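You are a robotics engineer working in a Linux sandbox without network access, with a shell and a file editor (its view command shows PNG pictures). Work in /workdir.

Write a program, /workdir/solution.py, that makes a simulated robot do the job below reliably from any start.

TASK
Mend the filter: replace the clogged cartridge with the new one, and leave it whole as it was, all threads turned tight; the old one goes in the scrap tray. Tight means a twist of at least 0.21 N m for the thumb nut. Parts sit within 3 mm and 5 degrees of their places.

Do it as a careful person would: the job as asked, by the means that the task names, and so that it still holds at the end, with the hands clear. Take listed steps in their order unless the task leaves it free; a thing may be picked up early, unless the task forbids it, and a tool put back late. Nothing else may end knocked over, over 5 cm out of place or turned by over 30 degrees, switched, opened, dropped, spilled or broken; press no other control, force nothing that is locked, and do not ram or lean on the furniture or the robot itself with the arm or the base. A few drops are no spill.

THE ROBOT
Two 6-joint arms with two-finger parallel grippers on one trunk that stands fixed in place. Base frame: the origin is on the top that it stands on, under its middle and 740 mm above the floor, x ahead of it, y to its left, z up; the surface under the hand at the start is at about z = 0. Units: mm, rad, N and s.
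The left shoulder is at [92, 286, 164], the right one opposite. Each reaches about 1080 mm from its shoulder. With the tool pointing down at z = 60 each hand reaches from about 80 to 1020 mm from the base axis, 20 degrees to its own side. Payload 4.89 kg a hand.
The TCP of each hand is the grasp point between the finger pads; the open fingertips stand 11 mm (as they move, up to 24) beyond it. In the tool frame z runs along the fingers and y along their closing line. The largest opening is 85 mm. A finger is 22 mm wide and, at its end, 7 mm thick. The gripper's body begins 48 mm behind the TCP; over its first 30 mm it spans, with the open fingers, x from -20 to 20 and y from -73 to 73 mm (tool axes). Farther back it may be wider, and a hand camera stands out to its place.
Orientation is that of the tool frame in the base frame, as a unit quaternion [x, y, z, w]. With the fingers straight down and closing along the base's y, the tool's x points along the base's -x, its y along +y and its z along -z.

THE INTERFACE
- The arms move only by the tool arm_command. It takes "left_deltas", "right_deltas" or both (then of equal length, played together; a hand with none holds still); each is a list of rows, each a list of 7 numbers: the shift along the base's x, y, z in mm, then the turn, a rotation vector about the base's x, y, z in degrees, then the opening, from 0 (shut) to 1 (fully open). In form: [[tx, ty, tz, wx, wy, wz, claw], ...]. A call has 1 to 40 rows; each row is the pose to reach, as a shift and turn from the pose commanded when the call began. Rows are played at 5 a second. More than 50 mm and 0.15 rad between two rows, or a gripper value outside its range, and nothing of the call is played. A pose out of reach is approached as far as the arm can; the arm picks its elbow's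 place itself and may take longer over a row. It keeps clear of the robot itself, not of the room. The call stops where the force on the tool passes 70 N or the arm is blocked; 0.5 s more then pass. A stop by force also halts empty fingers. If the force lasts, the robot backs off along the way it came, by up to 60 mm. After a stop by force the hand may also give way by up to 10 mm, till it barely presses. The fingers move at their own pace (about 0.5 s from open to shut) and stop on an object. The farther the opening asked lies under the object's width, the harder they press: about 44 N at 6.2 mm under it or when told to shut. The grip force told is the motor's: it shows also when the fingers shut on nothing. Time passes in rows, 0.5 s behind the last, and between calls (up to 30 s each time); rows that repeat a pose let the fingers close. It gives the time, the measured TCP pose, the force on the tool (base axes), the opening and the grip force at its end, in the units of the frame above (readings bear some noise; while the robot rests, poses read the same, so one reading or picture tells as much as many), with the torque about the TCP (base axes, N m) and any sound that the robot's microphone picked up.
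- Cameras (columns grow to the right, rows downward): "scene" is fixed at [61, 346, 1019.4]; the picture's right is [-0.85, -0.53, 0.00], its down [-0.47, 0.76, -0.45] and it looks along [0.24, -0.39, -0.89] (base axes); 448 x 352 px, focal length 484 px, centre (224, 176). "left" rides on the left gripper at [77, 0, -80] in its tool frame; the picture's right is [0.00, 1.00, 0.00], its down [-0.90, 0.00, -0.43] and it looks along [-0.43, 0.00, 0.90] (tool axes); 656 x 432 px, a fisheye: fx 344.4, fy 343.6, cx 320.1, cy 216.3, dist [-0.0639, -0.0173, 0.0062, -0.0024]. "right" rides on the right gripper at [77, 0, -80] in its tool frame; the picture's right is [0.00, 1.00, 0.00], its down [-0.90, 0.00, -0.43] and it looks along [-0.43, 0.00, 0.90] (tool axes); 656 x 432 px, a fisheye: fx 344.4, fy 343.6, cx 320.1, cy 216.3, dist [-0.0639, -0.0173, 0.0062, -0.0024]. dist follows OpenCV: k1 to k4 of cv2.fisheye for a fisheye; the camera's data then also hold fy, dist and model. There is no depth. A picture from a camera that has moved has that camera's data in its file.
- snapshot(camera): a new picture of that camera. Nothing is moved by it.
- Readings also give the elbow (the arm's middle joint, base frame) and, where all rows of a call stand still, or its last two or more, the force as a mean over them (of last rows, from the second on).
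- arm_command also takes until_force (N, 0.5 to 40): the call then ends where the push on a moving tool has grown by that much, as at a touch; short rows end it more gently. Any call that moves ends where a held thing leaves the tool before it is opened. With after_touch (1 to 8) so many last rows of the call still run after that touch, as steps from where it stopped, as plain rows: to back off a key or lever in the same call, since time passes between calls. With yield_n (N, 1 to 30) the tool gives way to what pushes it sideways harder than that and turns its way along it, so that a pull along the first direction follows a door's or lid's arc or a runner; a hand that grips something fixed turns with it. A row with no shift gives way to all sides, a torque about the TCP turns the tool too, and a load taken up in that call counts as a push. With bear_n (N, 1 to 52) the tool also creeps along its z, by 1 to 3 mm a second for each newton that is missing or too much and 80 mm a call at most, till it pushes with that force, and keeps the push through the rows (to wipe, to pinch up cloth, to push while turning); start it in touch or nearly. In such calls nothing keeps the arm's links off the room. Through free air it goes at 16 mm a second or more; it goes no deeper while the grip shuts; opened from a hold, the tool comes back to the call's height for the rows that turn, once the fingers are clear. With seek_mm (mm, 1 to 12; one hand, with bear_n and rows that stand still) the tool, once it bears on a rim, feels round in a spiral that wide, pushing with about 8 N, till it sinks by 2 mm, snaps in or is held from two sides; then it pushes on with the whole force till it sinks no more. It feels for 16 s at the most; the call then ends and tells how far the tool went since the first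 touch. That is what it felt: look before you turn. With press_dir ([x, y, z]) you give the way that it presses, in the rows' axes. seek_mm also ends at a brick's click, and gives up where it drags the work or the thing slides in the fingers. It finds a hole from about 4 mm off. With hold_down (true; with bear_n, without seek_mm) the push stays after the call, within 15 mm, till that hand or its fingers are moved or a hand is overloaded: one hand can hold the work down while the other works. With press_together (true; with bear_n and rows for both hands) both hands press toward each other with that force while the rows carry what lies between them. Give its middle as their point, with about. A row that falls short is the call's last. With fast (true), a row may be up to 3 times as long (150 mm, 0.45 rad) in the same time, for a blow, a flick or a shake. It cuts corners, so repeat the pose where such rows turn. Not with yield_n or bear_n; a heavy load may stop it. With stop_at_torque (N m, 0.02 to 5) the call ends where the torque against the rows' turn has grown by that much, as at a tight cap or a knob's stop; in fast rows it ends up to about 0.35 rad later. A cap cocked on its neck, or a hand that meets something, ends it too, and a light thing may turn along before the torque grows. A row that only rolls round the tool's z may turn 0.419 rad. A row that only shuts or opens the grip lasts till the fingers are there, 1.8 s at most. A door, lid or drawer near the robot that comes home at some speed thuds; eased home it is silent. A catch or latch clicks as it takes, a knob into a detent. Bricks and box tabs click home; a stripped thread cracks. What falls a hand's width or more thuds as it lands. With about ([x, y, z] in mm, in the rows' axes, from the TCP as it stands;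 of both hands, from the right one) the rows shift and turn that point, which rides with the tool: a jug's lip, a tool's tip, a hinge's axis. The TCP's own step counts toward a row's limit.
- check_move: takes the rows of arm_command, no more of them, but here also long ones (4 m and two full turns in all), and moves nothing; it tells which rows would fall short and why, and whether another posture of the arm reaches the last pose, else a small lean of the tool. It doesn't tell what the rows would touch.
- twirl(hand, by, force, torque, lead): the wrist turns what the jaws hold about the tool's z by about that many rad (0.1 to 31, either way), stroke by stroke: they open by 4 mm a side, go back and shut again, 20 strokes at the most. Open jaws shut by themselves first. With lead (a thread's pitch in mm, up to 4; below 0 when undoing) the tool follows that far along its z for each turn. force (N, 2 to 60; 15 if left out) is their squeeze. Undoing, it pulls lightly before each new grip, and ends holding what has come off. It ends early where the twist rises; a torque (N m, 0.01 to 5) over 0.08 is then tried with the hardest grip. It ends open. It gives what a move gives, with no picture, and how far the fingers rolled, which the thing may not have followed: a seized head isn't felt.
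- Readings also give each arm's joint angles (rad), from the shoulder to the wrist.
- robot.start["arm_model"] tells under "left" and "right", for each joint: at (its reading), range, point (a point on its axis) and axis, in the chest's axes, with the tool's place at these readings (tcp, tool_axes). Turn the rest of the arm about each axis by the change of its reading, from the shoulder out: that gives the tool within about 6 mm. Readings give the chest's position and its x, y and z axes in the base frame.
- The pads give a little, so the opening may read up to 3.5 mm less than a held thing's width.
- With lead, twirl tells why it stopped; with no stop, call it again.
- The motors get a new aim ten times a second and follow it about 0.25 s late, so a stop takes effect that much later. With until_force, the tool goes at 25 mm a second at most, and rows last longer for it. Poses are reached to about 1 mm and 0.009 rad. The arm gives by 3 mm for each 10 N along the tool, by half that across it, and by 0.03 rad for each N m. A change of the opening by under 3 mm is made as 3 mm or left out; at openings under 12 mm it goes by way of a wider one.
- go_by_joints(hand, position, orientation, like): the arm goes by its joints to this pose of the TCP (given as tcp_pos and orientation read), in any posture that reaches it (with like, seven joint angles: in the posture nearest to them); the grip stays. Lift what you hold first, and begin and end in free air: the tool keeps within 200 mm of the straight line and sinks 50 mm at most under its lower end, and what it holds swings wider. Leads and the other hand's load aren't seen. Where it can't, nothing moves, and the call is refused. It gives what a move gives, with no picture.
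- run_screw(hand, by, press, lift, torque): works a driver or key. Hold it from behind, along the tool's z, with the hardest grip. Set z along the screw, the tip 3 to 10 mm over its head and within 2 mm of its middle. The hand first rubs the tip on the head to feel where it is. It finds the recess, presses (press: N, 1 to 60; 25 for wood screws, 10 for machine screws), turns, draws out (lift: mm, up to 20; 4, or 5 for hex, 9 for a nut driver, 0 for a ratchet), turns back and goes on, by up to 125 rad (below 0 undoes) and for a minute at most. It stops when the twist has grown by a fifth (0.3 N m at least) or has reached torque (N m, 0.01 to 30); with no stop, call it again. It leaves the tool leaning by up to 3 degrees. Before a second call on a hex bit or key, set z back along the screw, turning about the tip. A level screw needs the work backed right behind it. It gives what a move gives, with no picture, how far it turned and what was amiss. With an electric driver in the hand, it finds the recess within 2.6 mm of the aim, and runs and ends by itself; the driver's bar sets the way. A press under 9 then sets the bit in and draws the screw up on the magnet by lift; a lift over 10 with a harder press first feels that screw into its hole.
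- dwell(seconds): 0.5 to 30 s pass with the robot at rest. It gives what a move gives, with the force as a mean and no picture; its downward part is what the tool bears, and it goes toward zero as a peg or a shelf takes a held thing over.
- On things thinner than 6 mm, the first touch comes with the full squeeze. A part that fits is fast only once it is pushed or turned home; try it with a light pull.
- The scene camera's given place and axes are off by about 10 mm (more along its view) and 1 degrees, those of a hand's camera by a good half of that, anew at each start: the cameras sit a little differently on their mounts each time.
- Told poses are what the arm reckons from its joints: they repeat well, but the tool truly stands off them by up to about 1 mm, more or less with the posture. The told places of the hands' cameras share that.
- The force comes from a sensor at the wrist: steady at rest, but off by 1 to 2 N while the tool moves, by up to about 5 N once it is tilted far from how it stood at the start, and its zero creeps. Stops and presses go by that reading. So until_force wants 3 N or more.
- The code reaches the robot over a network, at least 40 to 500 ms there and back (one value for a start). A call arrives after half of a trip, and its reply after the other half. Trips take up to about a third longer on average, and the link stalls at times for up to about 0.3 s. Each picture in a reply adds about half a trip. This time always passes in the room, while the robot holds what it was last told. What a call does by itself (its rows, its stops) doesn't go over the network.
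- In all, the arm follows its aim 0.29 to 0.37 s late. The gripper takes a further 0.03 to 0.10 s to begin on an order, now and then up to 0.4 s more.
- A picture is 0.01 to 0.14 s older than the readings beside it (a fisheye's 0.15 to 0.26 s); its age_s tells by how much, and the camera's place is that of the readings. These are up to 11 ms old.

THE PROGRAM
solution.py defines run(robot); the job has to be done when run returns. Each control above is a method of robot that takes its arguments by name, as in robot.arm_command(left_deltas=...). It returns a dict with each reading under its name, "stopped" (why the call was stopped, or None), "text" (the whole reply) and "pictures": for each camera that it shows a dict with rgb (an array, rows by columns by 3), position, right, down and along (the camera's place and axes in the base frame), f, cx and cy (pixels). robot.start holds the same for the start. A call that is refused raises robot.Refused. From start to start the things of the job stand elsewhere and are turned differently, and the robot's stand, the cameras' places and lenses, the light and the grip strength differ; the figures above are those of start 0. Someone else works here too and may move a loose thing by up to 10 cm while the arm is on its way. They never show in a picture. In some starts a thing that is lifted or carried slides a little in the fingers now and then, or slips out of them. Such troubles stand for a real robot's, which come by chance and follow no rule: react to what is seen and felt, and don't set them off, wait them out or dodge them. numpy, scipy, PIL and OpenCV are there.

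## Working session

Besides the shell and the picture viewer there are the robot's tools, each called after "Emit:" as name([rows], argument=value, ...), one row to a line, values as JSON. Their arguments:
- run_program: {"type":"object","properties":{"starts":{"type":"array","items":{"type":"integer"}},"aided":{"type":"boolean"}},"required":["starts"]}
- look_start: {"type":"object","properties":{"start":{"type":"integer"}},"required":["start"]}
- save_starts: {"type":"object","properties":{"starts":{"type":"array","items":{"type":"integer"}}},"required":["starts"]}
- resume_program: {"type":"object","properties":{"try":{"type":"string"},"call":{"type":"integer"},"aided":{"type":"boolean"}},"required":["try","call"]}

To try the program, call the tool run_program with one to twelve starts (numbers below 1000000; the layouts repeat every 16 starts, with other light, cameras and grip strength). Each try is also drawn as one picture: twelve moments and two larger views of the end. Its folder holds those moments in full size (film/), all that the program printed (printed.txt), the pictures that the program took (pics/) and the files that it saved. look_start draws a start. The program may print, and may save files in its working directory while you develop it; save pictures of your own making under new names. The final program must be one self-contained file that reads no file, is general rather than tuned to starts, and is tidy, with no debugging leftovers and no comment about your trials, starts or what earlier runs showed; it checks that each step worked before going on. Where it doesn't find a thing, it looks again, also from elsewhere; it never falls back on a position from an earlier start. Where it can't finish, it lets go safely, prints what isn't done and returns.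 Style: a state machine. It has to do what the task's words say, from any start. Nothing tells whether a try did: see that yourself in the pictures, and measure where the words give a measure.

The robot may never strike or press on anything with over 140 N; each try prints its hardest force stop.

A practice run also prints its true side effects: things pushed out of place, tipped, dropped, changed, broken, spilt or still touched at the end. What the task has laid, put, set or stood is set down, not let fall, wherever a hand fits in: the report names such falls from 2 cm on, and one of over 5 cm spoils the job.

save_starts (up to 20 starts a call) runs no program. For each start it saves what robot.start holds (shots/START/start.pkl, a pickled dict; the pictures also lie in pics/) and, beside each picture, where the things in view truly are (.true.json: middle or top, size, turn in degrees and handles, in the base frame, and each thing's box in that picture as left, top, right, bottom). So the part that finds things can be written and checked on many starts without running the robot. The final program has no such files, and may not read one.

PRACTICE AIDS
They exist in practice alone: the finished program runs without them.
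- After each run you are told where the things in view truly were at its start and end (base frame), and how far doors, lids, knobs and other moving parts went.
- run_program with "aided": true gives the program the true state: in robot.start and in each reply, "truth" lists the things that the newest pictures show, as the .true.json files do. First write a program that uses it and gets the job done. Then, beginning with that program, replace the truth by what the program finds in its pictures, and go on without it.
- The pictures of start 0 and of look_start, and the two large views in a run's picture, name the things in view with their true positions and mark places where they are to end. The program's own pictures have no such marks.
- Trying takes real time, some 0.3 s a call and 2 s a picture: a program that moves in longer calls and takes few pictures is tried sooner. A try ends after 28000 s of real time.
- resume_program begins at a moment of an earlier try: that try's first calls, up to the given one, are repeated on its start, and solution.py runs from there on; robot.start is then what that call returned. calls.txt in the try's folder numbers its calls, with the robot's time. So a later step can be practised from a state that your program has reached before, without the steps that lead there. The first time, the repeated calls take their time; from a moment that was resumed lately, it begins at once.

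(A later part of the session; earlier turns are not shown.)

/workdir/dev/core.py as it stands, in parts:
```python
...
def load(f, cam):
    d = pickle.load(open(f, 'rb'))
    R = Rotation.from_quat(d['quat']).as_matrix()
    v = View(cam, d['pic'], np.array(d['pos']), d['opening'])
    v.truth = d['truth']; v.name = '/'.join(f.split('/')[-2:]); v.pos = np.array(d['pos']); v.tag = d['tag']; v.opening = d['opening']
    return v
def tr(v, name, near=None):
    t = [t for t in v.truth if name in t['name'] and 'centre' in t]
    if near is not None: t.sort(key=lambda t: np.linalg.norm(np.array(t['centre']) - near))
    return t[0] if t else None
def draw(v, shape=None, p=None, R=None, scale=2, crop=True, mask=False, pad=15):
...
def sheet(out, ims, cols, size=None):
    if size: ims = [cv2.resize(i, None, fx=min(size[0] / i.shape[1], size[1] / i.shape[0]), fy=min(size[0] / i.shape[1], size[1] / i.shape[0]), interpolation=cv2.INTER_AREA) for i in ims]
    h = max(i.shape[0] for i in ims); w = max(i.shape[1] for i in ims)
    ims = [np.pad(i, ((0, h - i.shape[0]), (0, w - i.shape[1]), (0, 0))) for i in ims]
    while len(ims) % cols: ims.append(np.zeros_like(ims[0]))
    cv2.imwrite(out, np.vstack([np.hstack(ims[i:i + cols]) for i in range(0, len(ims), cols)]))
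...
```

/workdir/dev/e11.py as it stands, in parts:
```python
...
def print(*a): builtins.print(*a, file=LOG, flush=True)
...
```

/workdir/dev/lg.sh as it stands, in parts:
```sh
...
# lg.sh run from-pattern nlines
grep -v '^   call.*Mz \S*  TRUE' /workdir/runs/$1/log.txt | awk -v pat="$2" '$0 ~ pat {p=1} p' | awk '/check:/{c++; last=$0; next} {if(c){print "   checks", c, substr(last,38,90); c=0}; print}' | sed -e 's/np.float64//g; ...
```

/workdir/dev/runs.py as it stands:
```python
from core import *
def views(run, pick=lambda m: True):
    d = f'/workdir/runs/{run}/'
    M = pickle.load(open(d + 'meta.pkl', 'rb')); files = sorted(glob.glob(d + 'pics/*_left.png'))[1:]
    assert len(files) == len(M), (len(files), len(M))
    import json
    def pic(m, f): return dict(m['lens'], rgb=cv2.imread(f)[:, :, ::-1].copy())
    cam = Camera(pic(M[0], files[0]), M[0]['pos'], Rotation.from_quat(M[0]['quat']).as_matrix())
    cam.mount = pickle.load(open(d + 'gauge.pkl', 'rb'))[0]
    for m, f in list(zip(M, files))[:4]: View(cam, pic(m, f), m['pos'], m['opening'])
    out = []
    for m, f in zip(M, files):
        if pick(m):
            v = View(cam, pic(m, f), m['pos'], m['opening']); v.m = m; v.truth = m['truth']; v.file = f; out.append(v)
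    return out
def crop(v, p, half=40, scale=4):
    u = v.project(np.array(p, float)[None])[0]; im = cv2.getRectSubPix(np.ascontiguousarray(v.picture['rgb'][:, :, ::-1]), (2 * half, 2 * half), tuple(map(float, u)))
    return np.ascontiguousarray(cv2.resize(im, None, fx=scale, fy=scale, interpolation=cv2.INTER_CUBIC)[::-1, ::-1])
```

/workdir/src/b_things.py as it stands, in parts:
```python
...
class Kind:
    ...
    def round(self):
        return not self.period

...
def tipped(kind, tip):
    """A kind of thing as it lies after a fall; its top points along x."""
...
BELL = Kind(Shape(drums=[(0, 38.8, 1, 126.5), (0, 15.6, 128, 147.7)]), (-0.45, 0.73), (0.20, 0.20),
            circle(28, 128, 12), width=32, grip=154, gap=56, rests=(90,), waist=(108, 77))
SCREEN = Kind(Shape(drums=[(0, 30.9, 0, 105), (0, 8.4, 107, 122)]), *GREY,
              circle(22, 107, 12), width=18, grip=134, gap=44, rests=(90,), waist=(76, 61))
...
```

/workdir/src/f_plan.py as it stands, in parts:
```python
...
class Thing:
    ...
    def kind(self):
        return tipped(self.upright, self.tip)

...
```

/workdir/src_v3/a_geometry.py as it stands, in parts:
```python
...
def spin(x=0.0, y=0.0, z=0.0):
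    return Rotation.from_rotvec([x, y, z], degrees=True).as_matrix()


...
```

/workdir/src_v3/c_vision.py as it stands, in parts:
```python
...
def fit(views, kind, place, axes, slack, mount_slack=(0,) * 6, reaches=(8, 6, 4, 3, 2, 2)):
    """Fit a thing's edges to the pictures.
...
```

```bash
cd /workdir && awk '/^LOCATE screen\/SEAT/{p=1} p' runs/020_start131/log.txt | awk '/check:/{c++; last=$0; next} {if(c){print "   checks", c, substr(last,38,90); c=0}; print}' | sed -e 's/np.float64//g; s/array//g; s/  */ /g' | cut -c1-190 | head -120
```

```text
LOCATE screen/SEAT t=543.5 call=233 aim=[310.9 94.5 238.4] yaw=-90 pitch=0 place=[573.1 343.9 0. ] tip=0.0 turn=-30
 fit#237 screen [573.4 343.8 0. ] h -30 d=[ 0.3 -0.1 0. ] lean 0.0 q 0.60 tint 0.98 TRUE [572.0, 343.0] z0.0 tilt 0 yaw 180.0
 fit#237 screen [572.8 343.9 0.2] h -30 d=[-0.6 0.1 0.2] lean 0.3 q 0.59 tint 0.98 TRUE [572.0, 343.0] z0.0 tilt 0 yaw 180.0
GRIP screen/SEAT t=549.8 call=237 aim=[573.1 343.9 204. ] yaw=-30 pitch=0 place=[573.4 343.8 0. ] tip=0.0 turn=-30
 fit#240 screen [572.9 343.5 0. ] h -30 d=[-0.4 -0.3 0. ] lean 0.0 q 0.56 tint 0.98 TRUE [572.0, 343.0] z0.0 tilt 0 yaw 180.0
CARRY screen/SEAT t=557.8 call=241 aim=[573.4 343.8 134. ] yaw=-30 pitch=0 place=[573.4 343.8 0. ] tip=0.0 turn=-30
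 call 242 t 560.2 tcp [573.4, 343.9, 266.0] open 0.0 F [-0.4, 0.5, 0.1] Mz -0.01 stopped in row 8 (left hand): the held thing left the tool; the commanded pose is now the measured one TRUE [
 TROUBLE stopped in row 8 (left hand): the held thing left the tool; the commanded pose is now the measured one
RECOVER screen/SEAT t=560.2 call=242 aim=[573.4 343.9 266. ] yaw=-30 pitch=0 place=[573.4 343.8 0. ] tip=0.0 turn=-30
SEARCH screen/SEAT t=562.1 call=243 aim=[573.4 343.9 266. ] yaw=-30 pitch=0 place=[573.4 343.8 0. ] tip=0.0 turn=-30
 spot#246 screen True [626.1 245.7 0. ] tip 90 turn -63 TRUE [619.0, 258.0] z-9.0 tilt 90 yaw -152.0
LOCATE screen/SEAT t=564.8 call=246 aim=[573.4 343.9 320. ] yaw=7 pitch=0 place=[626.1 245.7 0. ] tip=90 turn=-63
MAKE_ROOM screen/SEAT t=564.8 call=246 aim=[573.4 343.9 320. ] yaw=7 pitch=0 place=[626.1 245.7 0. ] tip=90 turn=-63
SEARCH screen/SEAT t=564.8 call=246 aim=[573.4 343.9 320. ] yaw=7 pitch=0 place=[626.1 245.7 0. ] tip=90 turn=-63
 spot#249 screen True [625.8 245.5 0. ] tip 90 turn -63 TRUE [619.0, 258.0] z-9.0 tilt 90 yaw -152.0
LOCATE screen/SEAT t=571.5 call=249 aim=[573.4 343.9 320. ] yaw=127 pitch=0 place=[625.8 245.5 0. ] tip=90 turn=-63
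MAKE_ROOM screen/SEAT t=571.5 call=249 aim=[573.4 343.9 320. ] yaw=127 pitch=0 place=[625.8 245.5 0. ] tip=90 turn=-63
SEARCH screen/SEAT t=571.5 call=249 aim=[573.4 343.9 320. ] yaw=127 pitch=0 place=[625.8 245.5 0. ] tip=90 turn=-63
 spot#252 screen True [626.1 245.8 0. ] tip 90 turn -62 TRUE [619.0, 258.0] z-9.0 tilt 90 yaw -152.0
LOCATE screen/SEAT t=581.0 call=252 aim=[573.4 343.9 320. ] yaw=-113 pitch=0 place=[626.1 245.8 0. ] tip=90 turn=-62
MAKE_ROOM screen/SEAT t=581.0 call=252 aim=[573.4 343.9 320. ] yaw=-113 pitch=0 place=[626.1 245.8 0. ] tip=90 turn=-62
SEARCH screen/SEAT t=581.0 call=252 aim=[573.4 343.9 320. ] yaw=-113 pitch=0 place=[626.1 245.8 0. ] tip=90 turn=-62
 spot#255 screen True [625.7 247. 0. ] tip 90 turn -62 TRUE [619.0, 258.0] z-9.0 tilt 90 yaw -152.0
LOCATE screen/SEAT t=587.8 call=255 aim=[573.4 473.9 320. ] yaw=21 pitch=0 place=[625.7 247. 0. ] tip=90 turn=-62
MAKE_ROOM screen/SEAT t=587.8 call=255 aim=[573.4 473.9 320. ] yaw=21 pitch=0 place=[625.7 247. 0. ] tip=90 turn=-62
SEARCH screen/SEAT t=587.8 call=255 aim=[573.4 473.9 320. ] yaw=21 pitch=0 place=[625.7 247. 0. ] tip=90 turn=-62
 spot#258 screen True [626.1 245.6 0. ] tip 90 turn -63 TRUE [619.0, 258.0] z-9.0 tilt 90 yaw -152.0
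LOCATE screen/SEAT t=592.2 call=258 aim=[443.4 343.9 320. ] yaw=9 pitch=0 place=[626.1 245.6 0. ] tip=90 turn=-63
MAKE_ROOM screen/SEAT t=592.2 call=258 aim=[443.4 343.9 320. ] yaw=9 pitch=0 place=[626.1 245.6 0. ] tip=90 turn=-63
SEARCH screen/SEAT t=592.2 call=258 aim=[443.4 343.9 320. ] yaw=9 pitch=0 place=[626.1 245.6 0. ] tip=90 turn=-63
 spot#261 screen True [626.2 245.1 0. ] tip 90 turn -62 TRUE [619.0, 258.0] z-9.0 tilt 90 yaw -152.0
LOCATE screen/SEAT t=596.4 call=261 aim=[573.4 213.9 320. ] yaw=-8 pitch=0 place=[626.2 245.1 0. ] tip=90 turn=-62
MAKE_ROOM screen/SEAT t=596.4 call=261 aim=[573.4 213.9 320. ] yaw=-8 pitch=0 place=[626.2 245.1 0. ] tip=90 turn=-62
SEARCH screen/SEAT t=596.4 call=261 aim=[573.4 213.9 320. ] yaw=-8 pitch=0 place=[626.2 245.1 0. ] tip=90 turn=-62
 spot#264 screen True [625.9 245.2 0. ] tip 90 turn -63 TRUE [619.0, 258.0] z-9.0 tilt 90 yaw -152.0
LOCATE screen/SEAT t=600.9 call=264 aim=[380. 300. 380.] yaw=3 pitch=0 place=[625.9 245.2 0. ] tip=90 turn=-63
MAKE_ROOM screen/SEAT t=600.9 call=264 aim=[380. 300. 380.] yaw=3 pitch=0 place=[625.9 245.2 0. ] tip=90 turn=-63
SEARCH screen/SEAT t=600.9 call=264 aim=[380. 300. 380.] yaw=3 pitch=0 place=[625.9 245.2 0. ] tip=90 turn=-63
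 spot#267 screen False [625.9 245.2 0. ] tip 90 turn -63 TRUE [619.0, 258.0] z-9.0 tilt 90 yaw -152.0
 spot#270 screen False [625.9 245.2 0. ] tip 90 turn -63 TRUE [619.0, 258.0] z-9.0 tilt 90 yaw -152.0
 spot#273 screen False [625.9 245.2 0. ] tip 90 turn -63 TRUE [619.0, 258.0] z-9.0 tilt 90 yaw -152.0
 spot#276 screen True [626.5 244.9 0. ] tip 90 turn -64 TRUE [619.0, 258.0] z-9.0 tilt 90 yaw -152.0
LOCATE screen/SEAT t=618.5 call=276 aim=[380. 300. 380.] yaw=-97 pitch=0 place=[626.5 244.9 0. ] tip=90 turn=-64
MAKE_ROOM screen/SEAT t=618.5 call=276 aim=[380. 300. 380.] yaw=-97 pitch=0 place=[626.5 244.9 0. ] tip=90 turn=-64
SEARCH screen/SEAT t=618.5 call=276 aim=[380. 300. 380.] yaw=-97 pitch=0 place=[626.5 244.9 0. ] tip=90 turn=-64
 spot#279 screen True [338.6 145.7 0. ] tip 90 turn 0 TRUE [619.0, 258.0] z-9.0 tilt 90 yaw -152.0
LOCATE screen/SEAT t=622.5 call=279 aim=[270. 160. 380.] yaw=-127 pitch=0 place=[338.6 145.7 0. ] tip=90 turn=-0
MAKE_ROOM screen/SEAT t=622.5 call=279 aim=[270. 160. 380.] yaw=-127 pitch=0 place=[338.6 145.7 0. ] tip=90 turn=-0
SEARCH screen/SEAT t=622.5 call=279 aim=[270. 160. 380.] yaw=-127 pitch=0 place=[338.6 145.7 0. ] tip=90 turn=-0
 spot#282 screen True [289.8 43.4 0. ] tip 90 turn 180 
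LOCATE screen/SEAT t=627.1 call=282 aim=[230. -40. 380.] yaw=-154 pitch=0 place=[289.8 43.4 0. ] tip=90 turn=180
MAKE_ROOM screen/SEAT t=627.1 call=282 aim=[230. -40. 380.] yaw=-154 pitch=0 place=[289.8 43.4 0. ] tip=90 turn=180
SEARCH screen/SEAT t=627.1 call=282 aim=[230. -40. 380.] yaw=-154 pitch=0 place=[289.8 43.4 0. ] tip=90 turn=180
 spot#285 screen False [289.8 43.4 0. ] tip 90 turn 180 TRUE [619.0, 258.0] z-9.0 tilt 90 yaw -152.0
 TROUBLE the screen is nowhere to be seen
RECOVER screen/SEAT t=630.8 call=285 aim=[ 370. -130. 380.] yaw=-148 pitch=0 place=[289.8 43.4 0. ] tip=90 turn=180
LOCATE screen/SEAT t=633.7 call=286 aim=[ 370. -130. 380.] yaw=-148 pitch=0 place=[289.8 43.4 0. ] tip=90 turn=180
MAKE_ROOM screen/SEAT t=633.7 call=286 aim=[ 370. -130. 380.] yaw=-148 pitch=0 place=[289.8 43.4 0. ] tip=90 turn=180
SEARCH screen/SEAT t=633.7 call=286 aim=[ 370. -130. 380.] yaw=-148 pitch=0 place=[289.8 43.4 0. ] tip=90 turn=180
 spot#289 screen False [289.8 43.4 0. ] tip 90 turn 180 TRUE [619.0, 258.0] z-9.0 tilt 90 yaw -152.0
 spot#292 screen True [557.8 204. 0. ] tip 0.0 turn 180 TRUE [619.0, 258.0] z-9.0 tilt 90 yaw -152.0
LOCATE screen/SEAT t=644.7 call=292 aim=[ 370. -130. 320.] yaw=72 pitch=0 place=[557.8 204. 0. ] tip=0.0 turn=180
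MAKE_ROOM screen/SEAT t=644.7 call=292 aim=[ 370. -130. 320.] yaw=72 pitch=0 place=[557.8 204. 0. ] tip=0.0 turn=180
SEARCH screen/SEAT t=644.7 call=292 aim=[ 370. -130. 320.] yaw=72 pitch=0 place=[557.8 204. 0. ] tip=0.0 turn=180
 spot#295 screen False [557.8 204. 0. ] tip 0.0 turn 180 TRUE [619.0, 258.0] z-9.0 tilt 90 yaw -152.0
 spot#298 screen True [ 249. -358.4 0. ] tip 0.0 turn 180 TRUE [619.0, 258.0] z-9.0 tilt 90 yaw -152.0
LOCATE screen/SEAT t=660.7 call=298 aim=[ 500. -130. 320.] yaw=-40 pitch=0 place=[ 249. -358.4 0. ] tip=0.0 turn=180
MAKE_ROOM screen/SEAT t=660.7 call=298 aim=[ 500. -130. 320.] yaw=-40 pitch=0 place=[ 249. -358.4 0. ] tip=0.0 turn=180
SEARCH screen/SEAT t=660.7 call=298 aim=[ 500. -130. 320.] yaw=-40 pitch=0 place=[ 249. -358.4 0. ] tip=0.0 turn=180
 spot#301 screen True [605.4 286.9 0. ] tip 90 turn 117 TRUE [619.0, 258.0] z-9.0 tilt 90 yaw -152.0
LOCATE screen/SEAT t=665.2 call=301 aim=[370. 0. 320.] yaw=-39 pitch=0 place=[605.4 286.9 0. ] tip=90 turn=117
 fit#305 90 [604.6 287.3 0. ] h 118 d=[-0.8 0.4 0. ] lean 0.0 q 0.41 tint 0.97 TRUE [619.0, 258.0] z-9.0 tilt 90 yaw -152.0
 fit#305 90 [604.1 288. 0.7] h 118 d=[-0.5 0.7 0.7] lean 0.0 q 0.45 tint 0.97 TRUE [619.0, 258.0] z-9.0 tilt 90 yaw -152.0
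GRIP screen/SEAT t=678.2 call=305 aim=[603.9 289.9 106.7] yaw=-63 pitch=30 place=[604.6 287.3 0. ] tip=90 turn=118
 fit#308 90 [605.8 285.4 0. ] h 118 d=[ 1.2 -1.9 0. ] lean 0.0 q 0.39 tint 0.77 TRUE [619.0, 258.0] z-9.0 tilt 90 yaw -152.0
CARRY screen/SEAT t=685.7 call=309 aim=[603. 290.3 36.7] yaw=-62 pitch=30 place=[604.6 287.3 0. ] tip=90 turn=118
 fit#314 screen [ 196.8 -124.3 277.5] h 150 d=[-0.1 0.1 0.1] lean 0.0 q 0.56 tint 0.32 TRUE [196.0, -124.0] z259.0 tilt 180 yaw -98.0
 fit#314 screen [ 196.8 -124.3 277.5] h 150 d=[-0.1 0.1 0.1] lean 0.0 q 0.56 tint 0.32 TRUE [196.0, -124.0] z259.0 tilt 180 yaw -98.0
 bare 1.00
 landing (([ 196., -124., 0.]), (150.0)) regrip True -> PUT_DOWN
PUT_DOWN screen/SEAT t=698.5 call=314 aim=[ 201. -126.9 356.5] yaw=-30 pitch=-60 place=[604.6 287.3 0. ] tip=0 turn=118
 call 316 t 711.5 tcp [201.2, -126.7, 97.2] open 62.0 F [1.9, -0.2, 2.6] Mz 0.15 stopped in row 35 (left hand): the force on the tool changed by as much as was asked; the commanded pose now 
 fit#317 screen [ 195.7 -123.5 17.9] h 150 d=[-0.5 0.3 0. ] lean 0.2 q 0.53 tint 0.47 TRUE [195.0, -123.0] z0.0 tilt 180 yaw -98.0
 fit#317 screen [ 196.1 -123.7 17.9] h 150 d=[-0.1 0.1 0.1] lean 0.0 q 0.53 tint 0.47 TRUE [195.0, -123.0] z0.0 tilt 180 yaw -98.0
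CARRY screen/SEAT t=711.5 call=317 aim=[ 201. -126.9 97.2] yaw=-30 pitch=-60 place=[604.6 287.3 0. ] tip=0 turn=118
 checks 6 row 5, 6, 7, 8, 9, 10, 11, 12 (row 5: the arm would meet the other arm; short by 51.0 mm 
 fit#327 screen [552.2 343.6 222. ] h -120 d=[-0.4 -0.5 -0.1] lean 0.2 q 0.48 tint 0.24 TRUE [552.0, 343.0] z204.0 tilt 180 yaw -8.0
 fit#327 screen [552.5 343.9 222.1] h -120 d=[-0.1 -0.2 -0. ] lean 0.0 q 0.48 tint 0.23 TRUE [552.0, 343.0] z204.0 tilt 180 yaw -8.0
 bare 1.00
 landing (([552., 344., 0.]), (-120.0)) regrip True -> PUT_DOWN
PUT_DOWN screen/SEAT t=724.3 call=327 aim=[554.9 349. 301.1] yaw=60 pitch=-60 place=[604.6 287.3 0. ] tip=0 turn=118
 call 329 t 735.1 tcp [555.1, 348.6, 97.7] open 62.0 F [4.7, -1.2, 1.1] Mz -0.54 stopped in row 28 (left hand): the force on the tool changed by as much as was asked; the commanded pose now 
 fit#330 screen [552. 343.3 18.3] h -120 d=[-0.2 -0.2 -0.1] lean 0.0 q 0.53 tint 0.23 TRUE [552.0, 343.0] z0.0 tilt 180 yaw -8.0
 fit#330 screen [552. 343.4 18.3] h -120 d=[-0.2 -0.2 -0. ] lean 0.0 q 0.53 tint 0.23 TRUE [552.0, 343.0] z0.0 tilt 180 yaw -8.0
CARRY screen/SEAT t=735.1 call=330 aim=[554.9 349. 97.7] yaw=60 pitch=-60 place=[604.6 287.3 0. ] tip=0 turn=118
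 checks 7 row 10, 11, 12, 13, 14, 15 (row 10: the arm would meet the other arm; short by 35.0 mm an
 fit#341 screen [ 312. -256.6 218.7] h -135 d=[-0.6 -0.6 -3.2] lean 0.1 q 0.34 tint 0.30 TRUE [312.0, -256.0] z203.0 tilt 180 yaw -23.0
 fit#341 screen [ 312.2 -256.5 218.8] h -135 d=[-0.4 -0.5 -3.1] lean 0.0 q 0.34 tint 0.30 TRUE [312.0, -256.0] z203.0 tilt 180 yaw -23.0
 bare 1.00
 landing (([ 312., -256., 0.]), (-135.0)) regrip True -> PUT_DOWN
PUT_DOWN screen/SEAT t=748.7 call=341 aim=[ 316.1 -251.9 301.1] yaw=45 pitch=-60 place=[604.6 287.3 0. ] tip=0 turn=118
 call 343 t 759.5 tcp [317.9, -250.8, 97.9] open 62.0 F [4.1, -1.5, 1.7] Mz -0.49 stopped in row 28 (left hand): the force on the tool changed by as much as was asked; the commanded pose now
 fit#344 screen [ 313.3 -255.6 16.5] h -135 d=[ 0.8 0.6 -1. ] lean 1.0 q 0.41 tint 0.25 TRUE [313.0, -255.0] z0.0 tilt 180 yaw -23.0
 fit#344 screen [ 311.8 -257.1 15.7] h -135 d=[-0.7 -0.9 -1.8] lean 0.0 q 0.30 tint 0.25 TRUE [313.0, -255.0] z0.0 tilt 180 yaw -23.0
CARRY screen/SEAT t=759.5 call=344 aim=[ 317.4 -250.6 97.9] yaw=45 pitch=-60 place=[604.6 287.3 0. ] tip=0 turn=118
 checks 10 row 6 (row 6: the arm would meet the other arm; short by 41.0 mm and 0.087 rad; another p
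 fit#358 screen [451.5 25.7 223.4] h 60 d=[-1.1 -2.1 -0.2] lean 0.9 q 0.38 tint 0.20 TRUE [451.0, 26.0] z207.0 tilt 180 yaw 172.0
 fit#358 screen [452.5 27.4 222.7] h 60 d=[-0.2 -0.4 -0.9] lean 0.0 q 0.30 tint 0.19 TRUE [451.0, 26.0] z207.0 tilt 180 yaw 172.0
 bare 1.00
 landing (([452., 28., 0.]), (60.0)) regrip True -> PUT_DOWN
PUT_DOWN screen/SEAT t=775.3 call=358 aim=[447.4 20. 304.5] yaw=-120 pitch=-60 place=[604.6 287.3 0. ] tip=0 turn=118
 call 360 t 786.2 tcp [448.9, 20.0, 97.6] open 62.0 F [-1.1, -0.6, 3.5] Mz -0.09 stopped in row 28 (left hand): the force on the tool changed by as much as was asked; the commanded pose now 
 fit#361 screen [452.2 25.7 16.2] h 60 d=[-1.3 -2.4 -0.1] lean 1.1 q 0.40 tint 0.21 TRUE [452.0, 26.0] z0.0 tilt 180 yaw 172.0
 fit#361 screen [453.3 27.7 15.3] h 60 d=[-0.2 -0.4 -0.9] lean 0.0 q 0.27 tint 0.21 TRUE [452.0, 26.0] z0.0 tilt 180 yaw 172.0
LOCATE screen/SEAT t=788.4 call=362 aim=[447.4 20. 97.6] yaw=-120 pitch=-60 place=[452. 28. 0.] tip=0 turn=60
 fit#367 screen [454.3 29.8 0. ] h 60 d=[2.3 1.8 0. ] lean 0.0 q 0.29 tint 0.70 TRUE [452.0, 26.0] z0.0 tilt 180 yaw 172.0
 fit#367 screen [453.5 29.7 3.9] h 60 d=[-0.8 -0.1 3.9] lean 0.5 q 0.37 tint 0.70 TRUE [452.0, 26.0] z0.0 tilt 180 yaw 172.0
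GRIP screen/SEAT t=801.8 call=367 aim=[452. 28. 204.] yaw=60 pitch=0 place=[453.5 29.7 3.9] tip=0.0 turn=60
 call 369 t 806.9 tcp [454.3, 29.6, 144.9] open 44.0 F [-0.4, -0.3, 2.0] Mz -0.01 stopped in row 10 (left hand): the force on the tool changed by as much as was asked; the commanded pose now
 TROUBLE the hand met something on its way to the screen
```

View /workdir/runs/020_start131/film.png

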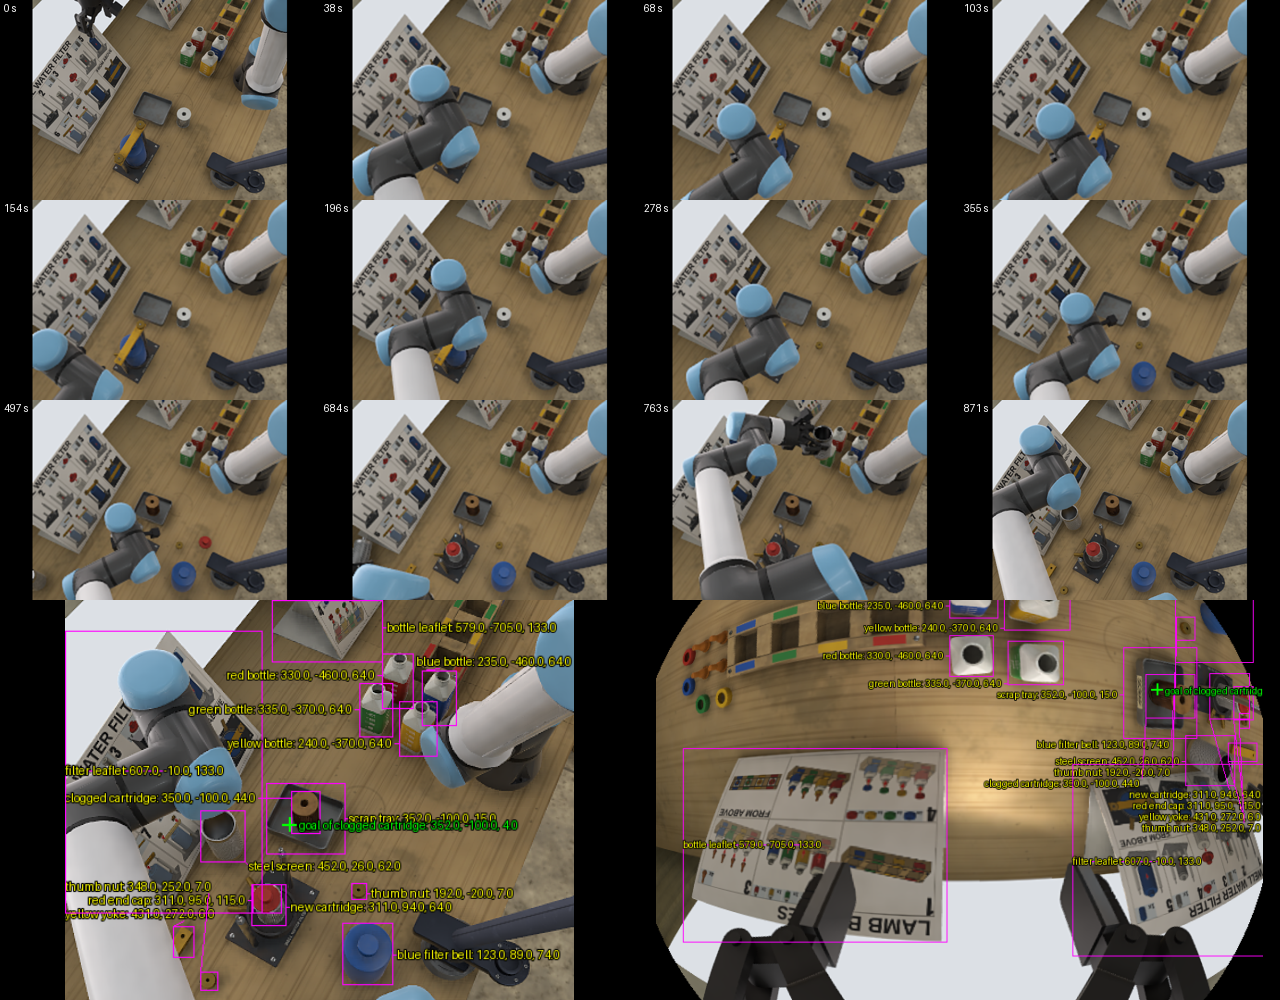

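```bash
cd /workdir && cat > /tmp/q1.py <<'EOF'
import pickle,sys
M=pickle.load(open(f'/workdir/runs/{sys.argv[1]}/meta.pkl','rb'))
last=None
for m in M:
    for t in m['truth']:
        if t['name']=='filter leaflet':
            c=(tuple(t['centre']),t.get('yaw'))
            if c!=last: print(m['call'],m['state'],m['thing'],m['pos'],m['aim'],c, t.get('size'))
            last=c
EOF
python3 /tmp/q1.py 020_start131; cat dev/core.py | head -30; cat dev/t13.py; grep -h "landing" runs/020_start*/log.txt | head -0; for r in runs/020_start*; do echo $r $(awk '/^CARRY .*\/TABLE/{n=$2} /landing/{if(n!=""){print n, $0; n=""}}' $r/log.txt | sed -e 's/array//g; s/np.float64//g; s/landing//; s/regrip.*//; s/[][(),]//g; s/\/TABLE//' | awk '{printf "%s(%d,%d) ", $1,$2,$3}'); done
```

```text
9 survey left thumb nut [ 369.7 -130.   379.6] (0, 0.0) ((617.0, -12.0, 133.0), -85.0) [420.0, 193.0, 265.0]
317 put_down screen [ 201.2 -126.7   97.2] (np.float64(-29.99999999999995), np.float64(-60.0)) ((607.0, -10.0, 133.0), -83.0) [420.0, 193.0, 265.0]
import glob, sys, pickle
_src = ''.join(open(f).read() for f in sorted(glob.glob('/workdir/src/[a-z]_*.py')))
exec(compile(_src, 'core_src', 'exec'), globals())
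import time
np.set_printoptions(suppress=True, linewidth=200)
STARTS = [f'012_start{s}' for s in range(1, 7)] + [f'013_start{s}' for s in range(6, 16)]
def ffiles(s, pat=''): return sorted(glob.glob(f'/workdir/runs/{s}/shot*{pat}*.pkl'))
def load(f, cam):
    d = pickle.load(open(f, 'rb'))
    R = Rotation.from_quat(d['quat']).as_matrix()
    v = View(cam, d['pic'], np.array(d['pos']), d['opening'])
    v.truth = d['truth']; v.name = '/'.join(f.split('/')[-2:]); v.pos = np.array(d['pos']); v.tag = d['tag']; v.opening = d['opening']
    return v
def tr(v, name, near=None):
    t = [t for t in v.truth if name in t['name'] and 'centre' in t]
    if near is not None: t.sort(key=lambda t: np.linalg.norm(np.array(t['centre']) - near))
    return t[0] if t else None
def draw(v, shape=None, p=None, R=None, scale=2, crop=True, mask=False, pad=15):
    im = np.ascontiguousarray(v.picture['rgb'][:, :, ::-1]).copy()
    if mask: im[v.open < .5] = im[v.open < .5] // 2 + np.array([0, 60, 0], np.uint8)
    im = cv2.resize(im, None, fx=scale, fy=scale, interpolation=cv2.INTER_CUBIC)
    if shape is not None:
        P, T = shape.edges((v.eye() - p) @ R)
        uv = (v.project(p + P @ R.T) + .5) * scale - .5
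        for u in uv: cv2.circle(im, (int(round(u[0])), int(round(u[1]))), 1 if scale > 2 else 0, (0, 255, 0), -1)
        if crop:
            lo = np.maximum(uv.min(0) - pad * scale, 0).astype(int); hi = (uv.max(0) + pad * scale).astype(int)
            if im[lo[1]:hi[1], lo[0]:hi[0]].size: im = im[lo[1]:hi[1], lo[0]:hi[0]]
    return np.ascontiguousarray(im[::-1, ::-1])
def sheet(out, ims, cols, size=None):
from core import *
M = pickle.load(open('mounts.pkl', 'rb')); ims = []; STAT = []
np.random.seed(1)
class Rb:
    Refused = KeyError
    def __init__(s, st): s.start = st
for s in STARTS:
    st = pickle.load(open(f'/workdir/shots/{int(s.split("start")[1])}/start.pkl', 'rb'))
    job = Job(Rb(st)); cam = job.camera; cam.mount = M[s][0][:6]
    job.hand.reaches = lambda *p: apart(p[-1].place, job.hand.base) > 222
    job.views = [load(f, cam) for f in ffiles(s, 'survey')] + [load(f, cam) for f in ffiles(s, 'calib')][-4:]
    whole = job.filter = Sighting(FILTER, M[s][1], M[s][2], 1, 1, 1, None); job.frame = whole.place + FRAME.cloud @ whole.axes.T
    for t in (*job.parts, job.new): t.seat = whole.place + whole.axes @ t.seat
    for t in job.parts: t.move_to(t.seat, t.turn if t.kind.round else heading(whole.axes))
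    for v in job.views: job.table.carve(v)
    job.table.find_edges(); job.table.explain(job.frame)
    t0 = time.time(); job.take_stock(); out = [s, f'{time.time() - t0:.1f}s']
    for t, name in ((job.new, 'new cart'), (job.tray, 'tray')):
        e = apart(t.place, [tr(u, name) for u in job.views if tr(u, name)][0]['centre']); out.append(f'{name} {e:.1f}')
    t0 = time.time(); BAD = []
    while job.steps[0][1] is not Goal.TIGHT:
        t, g = job.steps[0]; P = job.planner(); h = P.grasp(t)
        if not h: out.append('NOGRASP ' + t.name); break
        t.hold, t.turn = h; h = t.hold; pose = job.hand.unwound(t.grasp_pose()); r1 = P.room(pose)
        L = P.parking(t, t.seat) if g is Goal.TABLE else P.landing(t, job.tray.place + 4 * UP, t.turn) if g is Goal.TRAY else P.landing(t, t.seat, t.turn if t.kind.round else heading(whole.axes))
        if not L: out.append('NOLAND ' + t.name); break
        t.place, t.turn = L; p2 = job.hand.unwound(h.pose(*L)); r2 = P.room(p2)
        out.append(f'{t.name[:3]}:{r1}{r2}{pose.pitch or ""}')
        if t is job.old: H = job.table.heights(np.vstack([job.frame] + [x.cloud() for x in job.things]))
        if g is not Goal.TRAY and t.place[2] < 1 or t is job.old:
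            u = t if t is not job.old else job.new; keep = u.place, job.steps; job.steps = [(u, g)]; PP = job.planner(); free = 4 * cv2.distanceTransform((PP.heights == 0).astype(np.uint8), cv2.DIST_L2, 5)
            for _ in range(8):
                a = np.random.rand() * 6.3; u.place = keep[0] + np.random.uniform(60, 100) * np.array([np.cos(a), np.sin(a), 0])
                if free[job.table.index(u.cloud())].min() < 4: continue
                hh = PP.grasp(u); STAT.append((u.name, hh and (abs(hh[0].pitch), int(PP.room(hh[0].pose(u.place, hh[1]))))))
                if not hh: BAD.append(u.place)
            u.place, job.steps = keep
        job.steps.pop(0)
    print(s, ' '.join(o for o in out if "NO" in o or o.startswith(("new cart", "tray"))), end='; ')
    im = cv2.applyColorMap((H / 270 * 255).astype(np.uint8), cv2.COLORMAP_JET); im[H == 0] = 255; im[job.table.beyond] = 160
    for b in BAD: cv2.circle(im, tuple(int(i) for i in job.table.index(b)[::-1]), 2, (255, 0, 255), -1)
    im = cv2.resize(im[::-1, ::-1], None, fx=1.6, fy=1.6, interpolation=cv2.INTER_NEAREST); cv2.putText(im, s, (3, 14), 0, .5, (255, 255, 255), 1); ims.append(im)
sheet('/workdir/pics/v.png', ims, 4)
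import collections; print(collections.Counter(x[1] for x in STAT)); print(collections.Counter(x[0] for x in STAT if not x[1]))
runs/020_start109 right(184,-4) yoke(420,292) bell(124,96) screen(144,-136) screen(612,308) screen(500,364) screen(500,364) screen(548,340) end(340,-44)
runs/020_start118 left(348,248) right(232,-56) yoke(152,100) bell(384,356) screen(132,-88) end(436,208)
runs/020_start122 left(344,248) right(364,-68) yoke(428,320) bell(124,92) screen(156,-36) end(600,332)
runs/020_start123 left(352,260) right(196,-40) yoke(148,100) bell(500,-148) screen(432,328) end(432,204)
runs/020_start124 left(348,252) right(216,-44) yoke(428,296) bell(560,332) screen(156,92) end(132,-104)
runs/020_start125 left(356,256) right(176,0) yoke(440,312) bell(132,96) screen(612,312) end(140,-96)
runs/020_start126 left(380,328) right(256,-8) yoke(176,-52) bell(496,420) screen(120,92) end(288,-168)
runs/020_start127 right(372,-140) yoke(152,96) bell(556,-108) screen(376,312) end(460,-184)
runs/020_start128 left(352,260) right(360,-60) yoke(432,320) bell(404,-172) screen(132,68) end(444,-12)
runs/020_start129 left(348,256) right(344,-56) yoke(424,320) bell(176,-44) end(440,-20)
runs/020_start130 left(356,264) right(256,-60) yoke(436,332) bell(128,96) screen(600,340) end(500,408)
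runs/020_start131 left(348,252) right(192,-20) yoke(432,272) bell(124,88) screen(572,344) end(112,-80)
```

```bash
cd /workdir && cat > /tmp/q1.py <<'EOF'
import pickle,sys
M=pickle.load(open(f'/workdir/runs/{sys.argv[1]}/meta.pkl','rb'))
for m in M:
    if 290<m['call']<330:
        t=[(t['centre'],t['yaw']) for t in m['truth'] if t['name']=='filter leaflet']
        print(m['call'],m['state'],m['pos'],[round(float(a)) for a in m['aim']],t)
EOF
python3 /tmp/q1.py 020_start131; sed -n 305,318p runs/020_start131/calls.txt | cut -c1-220; ls runs/020_start131/pics | sed -n 75,100p
```

```text
292 search [ 370.3 -129.9  320.4] [72, 0] [([617.0, -12.0, 133.0], -85.0)]
295 search [ 369.7 -130.5  319.9] [-168, 0] [([617.0, -12.0, 133.0], -85.0)]
298 search [ 500.1 -130.3  320.1] [-40, 0] [([617.0, -12.0, 133.0], -85.0)]
301 search [370.2   0.  319.9] [-39, 0] [([617.0, -12.0, 133.0], -85.0)]
305 locate [604.2 290.  106.6] [-63, 30] [([617.0, -12.0, 133.0], -85.0)]
308 grip [602.7 290.4  37.2] [-62, 30] [([617.0, -12.0, 133.0], -85.0)]
314 carry [ 201.9 -127.3  356.7] [-30, -60] []
317 put_down [ 201.2 -126.7   97.2] [-30, -60] [([607.0, -10.0, 133.0], -83.0)]
327 carry [555.5 349.1 301.5] [60, -60] [([607.0, -10.0, 133.0], -83.0)]
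305 678.5 s snapshot
306 679.9 s arm_command
307 683.7 s arm_command
308 684.0 s snapshot
309 685.7 s arm_command
310 689.4 s arm_command
311 689.9 s check_move
312 692.0 s arm_command
313 698.5 s arm_command
314 698.8 s snapshot
315 700.0 s arm_command
316 711.5 s arm_command
317 711.8 s snapshot
318 715.0 s arm_command
197_left.json
197_left.png
203_left.json
203_left.png
206_left.json
206_left.png
211_left.json
211_left.png
216_left.json
216_left.png
219_left.json
219_left.png
225_left.json
225_left.png
228_left.json
228_left.png
232_left.json
232_left.png
238_left.json
238_left.png
241_left.json
241_left.png
246_left.json
246_left.png
250_left.json
250_left.png
```

```bash
cd /workdir/dev && cat > t16.py <<'EOF'
from runs import *
ims=[]
for run in ['020_start131','019_start1','019_start8','019_start13','018_start13','018_start2','018_start7']:
    try: V=views(run, lambda m: m.get('tip')==90 and m['thing'] in('screen','bell') and m['state'] in ('locate','grip'))
    except Exception as e: print(run,e); continue
    for v in V:
        m=v.m; kind=tipped(SCREEN if m['thing']=='screen' else BELL,90)
        t=tr(v,m['thing'])
        axes=spin(z=m['turn']); place=m['place']
        middle = kind.shape.origin + kind.shape.axes[:, 2] * np.mean(kind.shape.drums[0][2:])
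        out=[]
        for p,a in ((place,axes),(place + 2 * middle[0] * axes[:, 0], axes @ spin(z=180))):
            s=fit([v],kind,p,a,(6,6,0,0,0,3)); out.append(f'q {s.quality:.2f} ev {s.evidence:.0f} t {s.tinted:.2f}')
        print(run,m['call'],m['state'],m['thing'],round(m['aim'][1]),'turn',round(m['turn']),'true',t and t['yaw']+90,'|',' | '.join(out))
        if run=='020_start131': ims.append(draw(v,kind.shape,place,axes,scale=1,crop=False))
sheet('/workdir/pics/v.png',ims,2)
EOF
python3 t16.py
```

```text
020_start131 305 locate screen 30 turn 117 true -62.0 | q 0.41 ev 22 t 0.96 | q 0.48 ev 33 t 0.92
020_start131 308 grip screen 30 turn 118 true -62.0 | q 0.38 ev 16 t 0.80 | q 0.46 ev 29 t 0.88
019_start1 142 locate bell 30 turn 127 true 127.0 | q 0.43 ev 29 t 0.88 | q 0.42 ev 21 t 0.88
019_start1 145 grip bell 30 turn 127 true 127.0 | q 0.25 ev 27 t 0.29 | q 0.79 ev 30 t 0.29
019_start1 150 locate bell -60 turn 127 true 127.0 | q 0.53 ev 43 t 0.81 | q 0.54 ev 43 t 0.78
019_start1 153 grip bell -60 turn 127 true 127.0 | q 0.56 ev 43 t 0.85 | q 0.52 ev 32 t 0.84
019_start1 193 locate screen 30 turn 107 true 107.0 | q 0.40 ev 23 t 0.98 | q 0.42 ev 23 t 0.97
019_start1 196 grip screen 30 turn 107 true 107.0 | q 0.33 ev -4 t 0.49 | q 0.34 ev 3 t 0.41
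019_start8 187 locate bell 30 turn 101 true 101.0 | q 0.48 ev 44 t 0.76 | q 0.47 ev 34 t 0.79
019_start8 190 grip bell 30 turn 101 true 101.0 | q 0.41 ev 47 t 0.91 | q 0.79 ev 45 t 0.93
019_start8 230 locate screen 30 turn 122 true 122.0 | q 0.41 ev 20 t 0.94 | q 0.41 ev 17 t 0.95
019_start8 233 grip screen 30 turn 122 true 122.0 | q 0.30 ev 6 t 0.90 | q 0.31 ev 10 t 0.87
019_start13 151 locate bell 30 turn 97 true 97.0 | q 0.51 ev 48 t 0.80 | q 0.50 ev 38 t 0.81
019_start13 154 grip bell 30 turn 96 true 97.0 | q 0.34 ev 32 t 0.10 | q 0.82 ev 28 t 0.10
018_start13 151 locate bell 0 turn -23 true -23.0 | q 0.71 ev 56 t 0.77 | q 0.72 ev 57 t 0.76
018_start13 159 locate bell 0 turn -23 true -23.0 | q 0.75 ev 59 t 0.78 | q 0.75 ev 59 t 0.77
018_start13 162 grip bell 0 turn -23 true -23.0 | q 0.03 ev -15 t 0.66 | q 0.03 ev -15 t 0.58
018_start13 165 locate bell 0 turn -23 true -23.0 | q 0.75 ev 59 t 0.79 | q 0.75 ev 59 t 0.79
018_start13 168 grip bell 0 turn -23 true -22.0 | q 0.42 ev 19 t 0.57 | q 0.38 ev 19 t 0.62
018_start13 184 locate bell 30 turn -90 true -90.0 | q 0.42 ev 17 t 0.83 | q 0.49 ev 32 t 0.75
018_start13 187 grip bell 30 turn -90 true -90.0 | q 0.03 ev -30 t 0.00 | q 0.24 ev -6 t 0.00
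018_start13 190 locate bell 30 turn -90 true -90.0 | q 0.41 ev 16 t 0.84 | q 0.49 ev 31 t 0.75
018_start13 193 grip bell 30 turn -90 true -90.0 | q 0.06 ev -21 t 0.00 | q 0.27 ev -4 t 0.00
018_start13 196 locate bell 30 turn -90 true -90.0 | q 0.42 ev 18 t 0.86 | q 0.49 ev 32 t 0.76
018_start13 199 grip bell 30 turn -90 true -90.0 | q 0.03 ev -30 t 0.00 | q 0.17 ev -8 t 0.00
018_start13 202 locate bell 30 turn -90 true -90.0 | q 0.40 ev 13 t 0.85 | q 0.48 ev 29 t 0.76
018_start13 205 grip bell 30 turn -90 true -90.0 | q 0.03 ev -29 t 0.00 | q 0.14 ev -9 t 0.00
018_start13 208 locate bell 30 turn -90 true -90.0 | q 0.41 ev 15 t 0.86 | q 0.49 ev 31 t 0.77
018_start13 211 grip bell 30 turn -90 true -90.0 | q 0.06 ev -10 t 0.00 | q 0.89 ev 34 t 0.00
018_start13 214 locate bell 30 turn -90 true -90.0 | q 0.38 ev 8 t 0.85 | q 0.45 ev 23 t 0.75
018_start13 225 locate bell -5 turn -270 true -90.0 | q 0.57 ev 55 t 0.85 | q 0.55 ev 42 t 0.82
018_start13 228 grip bell -5 turn -270 true -90.0 | q 0.36 ev 8 t 0.07 | q 0.32 ev 8 t 0.16
018_start13 244 locate bell 30 turn -180 true 0.0 | q 0.63 ev 77 t 0.44 | q 0.69 ev 75 t 0.48
018_start13 252 locate bell 10 turn -180 true 0.0 | q 0.64 ev 80 t 0.71 | q 0.69 ev 75 t 0.73
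018_start13 255 grip bell 10 turn -180 true 0.0 | q 0.21 ev 14 t 0.00 | q 0.21 ev 17 t 0.10
018_start13 258 locate bell 10 turn -180 true 0.0 | q 0.61 ev 75 t 0.70 | q 0.66 ev 71 t 0.72
018_start13 261 grip bell 10 turn -180 true 0.0 | q 0.16 ev 9 t 0.00 | q 0.14 ev 16 t 0.09
018_start13 264 locate bell 10 turn -180 true 0.0 | q 0.63 ev 78 t 0.72 | q 0.68 ev 72 t 0.73
018_start13 267 grip bell 10 turn -180 true 0.0 | q 0.15 ev 11 t 0.00 | q 0.14 ev 17 t 0.10
018_start13 270 locate bell 10 turn -180 true 0.0 | q 0.63 ev 77 t 0.72 | q 0.67 ev 71 t 0.73
018_start13 273 grip bell 10 turn -180 true 0.0 | q 0.16 ev 15 t 0.00 | q 0.14 ev 17 t 0.09
018_start13 276 locate bell 10 turn -180 true 0.0 | q 0.63 ev 76 t 0.72 | q 0.67 ev 72 t 0.73
018_start13 279 grip bell 10 turn -180 true 0.0 | q 0.18 ev 11 t 0.00 | q 0.15 ev 15 t 0.09
018_start13 282 locate bell 10 turn -180 true 0.0 | q 0.62 ev 74 t 0.72 | q 0.66 ev 71 t 0.73
018_start13 285 grip bell 10 turn -180 true 0.0 | q 0.16 ev 13 t 0.00 | q 0.15 ev 17 t 0.09
018_start13 288 locate bell 10 turn -180 true 0.0 | q 0.60 ev 72 t 0.72 | q 0.64 ev 66 t 0.73
018_start13 291 grip bell 10 turn -180 true 0.0 | q 0.15 ev 12 t 0.00 | q 0.14 ev 17 t 0.09
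018_start13 294 locate bell 10 turn -180 true 0.0 | q 0.61 ev 73 t 0.72 | q 0.66 ev 70 t 0.73
018_start13 297 grip bell 10 turn -180 true 0.0 | q 0.18 ev 15 t 0.00 | q 0.15 ev 16 t 0.09
018_start13 300 locate bell 10 turn -180 true 0.0 | q 0.63 ev 77 t 0.72 | q 0.67 ev 73 t 0.73
018_start13 302 grip bell 10 turn -180 true 0.0 | q 0.19 ev 13 t 0.00 | q 0.15 ev 16 t 0.09
018_start13 305 locate bell 10 turn -180 true 0.0 | q 0.64 ev 80 t 0.71 | q 0.68 ev 73 t 0.73
018_start13 308 grip bell 10 turn -180 true 0.0 | q 0.16 ev 14 t 0.00 | q 0.15 ev 19 t 0.10
018_start13 311 locate bell 10 turn -180 true 0.0 | q 0.65 ev 83 t 0.71 | q 0.68 ev 75 t 0.73
018_start13 314 grip bell 10 turn -180 true 0.0 | q 0.17 ev 16 t 0.00 | q 0.15 ev 18 t 0.10
018_start13 317 locate bell 10 turn -180 true 0.0 | q 0.64 ev 79 t 0.72 | q 0.68 ev 74 t 0.73
018_start13 320 grip bell 10 turn -180 true 0.0 | q 0.20 ev 13 t 0.00 | q 0.15 ev 15 t 0.09
018_start13 323 locate bell 10 turn -180 true 0.0 | q 0.65 ev 82 t 0.72 | q 0.69 ev 77 t 0.73
018_start13 326 grip bell 10 turn -180 true 0.0 | q 0.17 ev 14 t 0.00 | q 0.15 ev 18 t 0.10
018_start13 329 locate bell 10 turn -180 true 0.0 | q 0.64 ev 79 t 0.72 | q 0.67 ev 73 t 0.73
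018_start13 332 grip bell 10 turn -180 true 0.0 | q 0.15 ev 14 t 0.00 | q 0.14 ev 19 t 0.09
018_start13 335 locate bell 10 turn -180 true 0.0 | q 0.64 ev 81 t 0.72 | q 0.68 ev 74 t 0.73
018_start13 338 grip bell 10 turn -180 true 0.0 | q 0.16 ev 15 t 0.00 | q 0.15 ev 19 t 0.09
018_start13 341 locate bell 10 turn -180 true 0.0 | q 0.61 ev 74 t 0.71 | q 0.64 ev 66 t 0.73
018_start13 344 grip bell 10 turn -180 true 0.0 | q 0.18 ev 12 t 0.00 | q 0.15 ev 16 t 0.10
018_start13 347 locate bell 10 turn -180 true 0.0 | q 0.63 ev 80 t 0.71 | q 0.66 ev 70 t 0.74
018_start13 350 grip bell 10 turn -180 true 0.0 | q 0.18 ev 11 t 0.00 | q 0.15 ev 16 t 0.09
018_start13 353 locate bell 10 turn -180 true 0.0 | q 0.62 ev 76 t 0.71 | q 0.66 ev 70 t 0.73
018_start13 355 grip bell 10 turn -180 true 0.0 | q 0.16 ev 14 t 0.00 | q 0.15 ev 17 t 0.10
018_start13 358 locate bell 10 turn -180 true 0.0 | q 0.62 ev 76 t 0.72 | q 0.68 ev 73 t 0.74
018_start13 361 grip bell 10 turn -180 true 0.0 | q 0.16 ev 13 t 0.00 | q 0.15 ev 17 t 0.09
018_start13 364 locate bell 10 turn -180 true 0.0 | q 0.64 ev 80 t 0.72 | q 0.68 ev 74 t 0.74
018_start2 178 locate screen 20 turn 162 true 249.0 | q 0.14 ev -40 t 0.71 | q 0.23 ev -18 t 0.79
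018_start2 189 locate screen 30 turn 251 true 249.0 | q 0.16 ev -36 t 0.89 | q 0.20 ev -23 t 0.73
018_start2 209 locate screen -20 turn 342 true 249.0 | q 0.13 ev -23 t 0.77 | q 0.14 ev -15 t 0.68
018_start2 245 locate screen 30 turn 613 true 249.0 | q 0.17 ev -34 t 0.84 | q 0.19 ev -25 t 0.72
018_start2 253 locate screen -5 turn 792 true 249.0 | q 0.09 ev -50 t 0.65 | q 0.08 ev -44 t 0.63
018_start2 267 locate screen 30 turn 612 true 249.0 | q 0.15 ev -39 t 0.82 | q 0.17 ev -29 t 0.71
018_start7 204 locate screen 30 turn -634 true None | q 0.09 ev -47 t 0.60 | q 0.16 ev -30 t 0.65
018_start7 215 locate screen -40 turn -545 true None | q 0.04 ev -39 t 0.97 | q 0.04 ev -38 t 0.90
018_start7 223 locate screen 20 turn -545 true 216.0 | q 0.23 ev -22 t 0.78 | q 0.25 ev -15 t 0.80
018_start7 231 locate screen 30 turn -455 true 216.0 | q 0.18 ev -32 t 0.52 | q 0.18 ev -26 t 0.46
018_start7 237 locate screen 10 turn -455 true None | q 0.17 ev -34 t 0.68 | q 0.14 ev -31 t 0.64
018_start7 248 locate screen 30 turn -455 true 216.0 | q 0.10 ev -48 t 0.63 | q 0.08 ev -41 t 0.68
018_start7 263 locate screen 20 turn -545 true 216.0 | q 0.20 ev -28 t 0.79 | q 0.22 ev -21 t 0.78
018_start7 271 locate screen 10 turn -634 true None | q 0.21 ev -28 t 0.82 | q 0.23 ev -18 t 0.75
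018_start7 279 locate screen 30 turn -455 true 216.0 | q 0.08 ev -51 t 0.63 | q 0.09 ev -40 t 0.67
018_start7 296 locate screen 30 turn -634 true None | q 0.14 ev -41 t 0.59 | q 0.16 ev -30 t 0.65
018_start7 307 locate screen -40 turn -545 true None | q 0.04 ev -39 t 0.96 | q 0.04 ev -37 t 0.90
018_start7 315 locate screen 20 turn -544 true 216.0 | q 0.23 ev -23 t 0.76 | q 0.25 ev -16 t 0.78
018_start7 323 locate screen 30 turn -455 true 216.0 | q 0.16 ev -37 t 0.50 | q 0.17 ev -27 t 0.47
```

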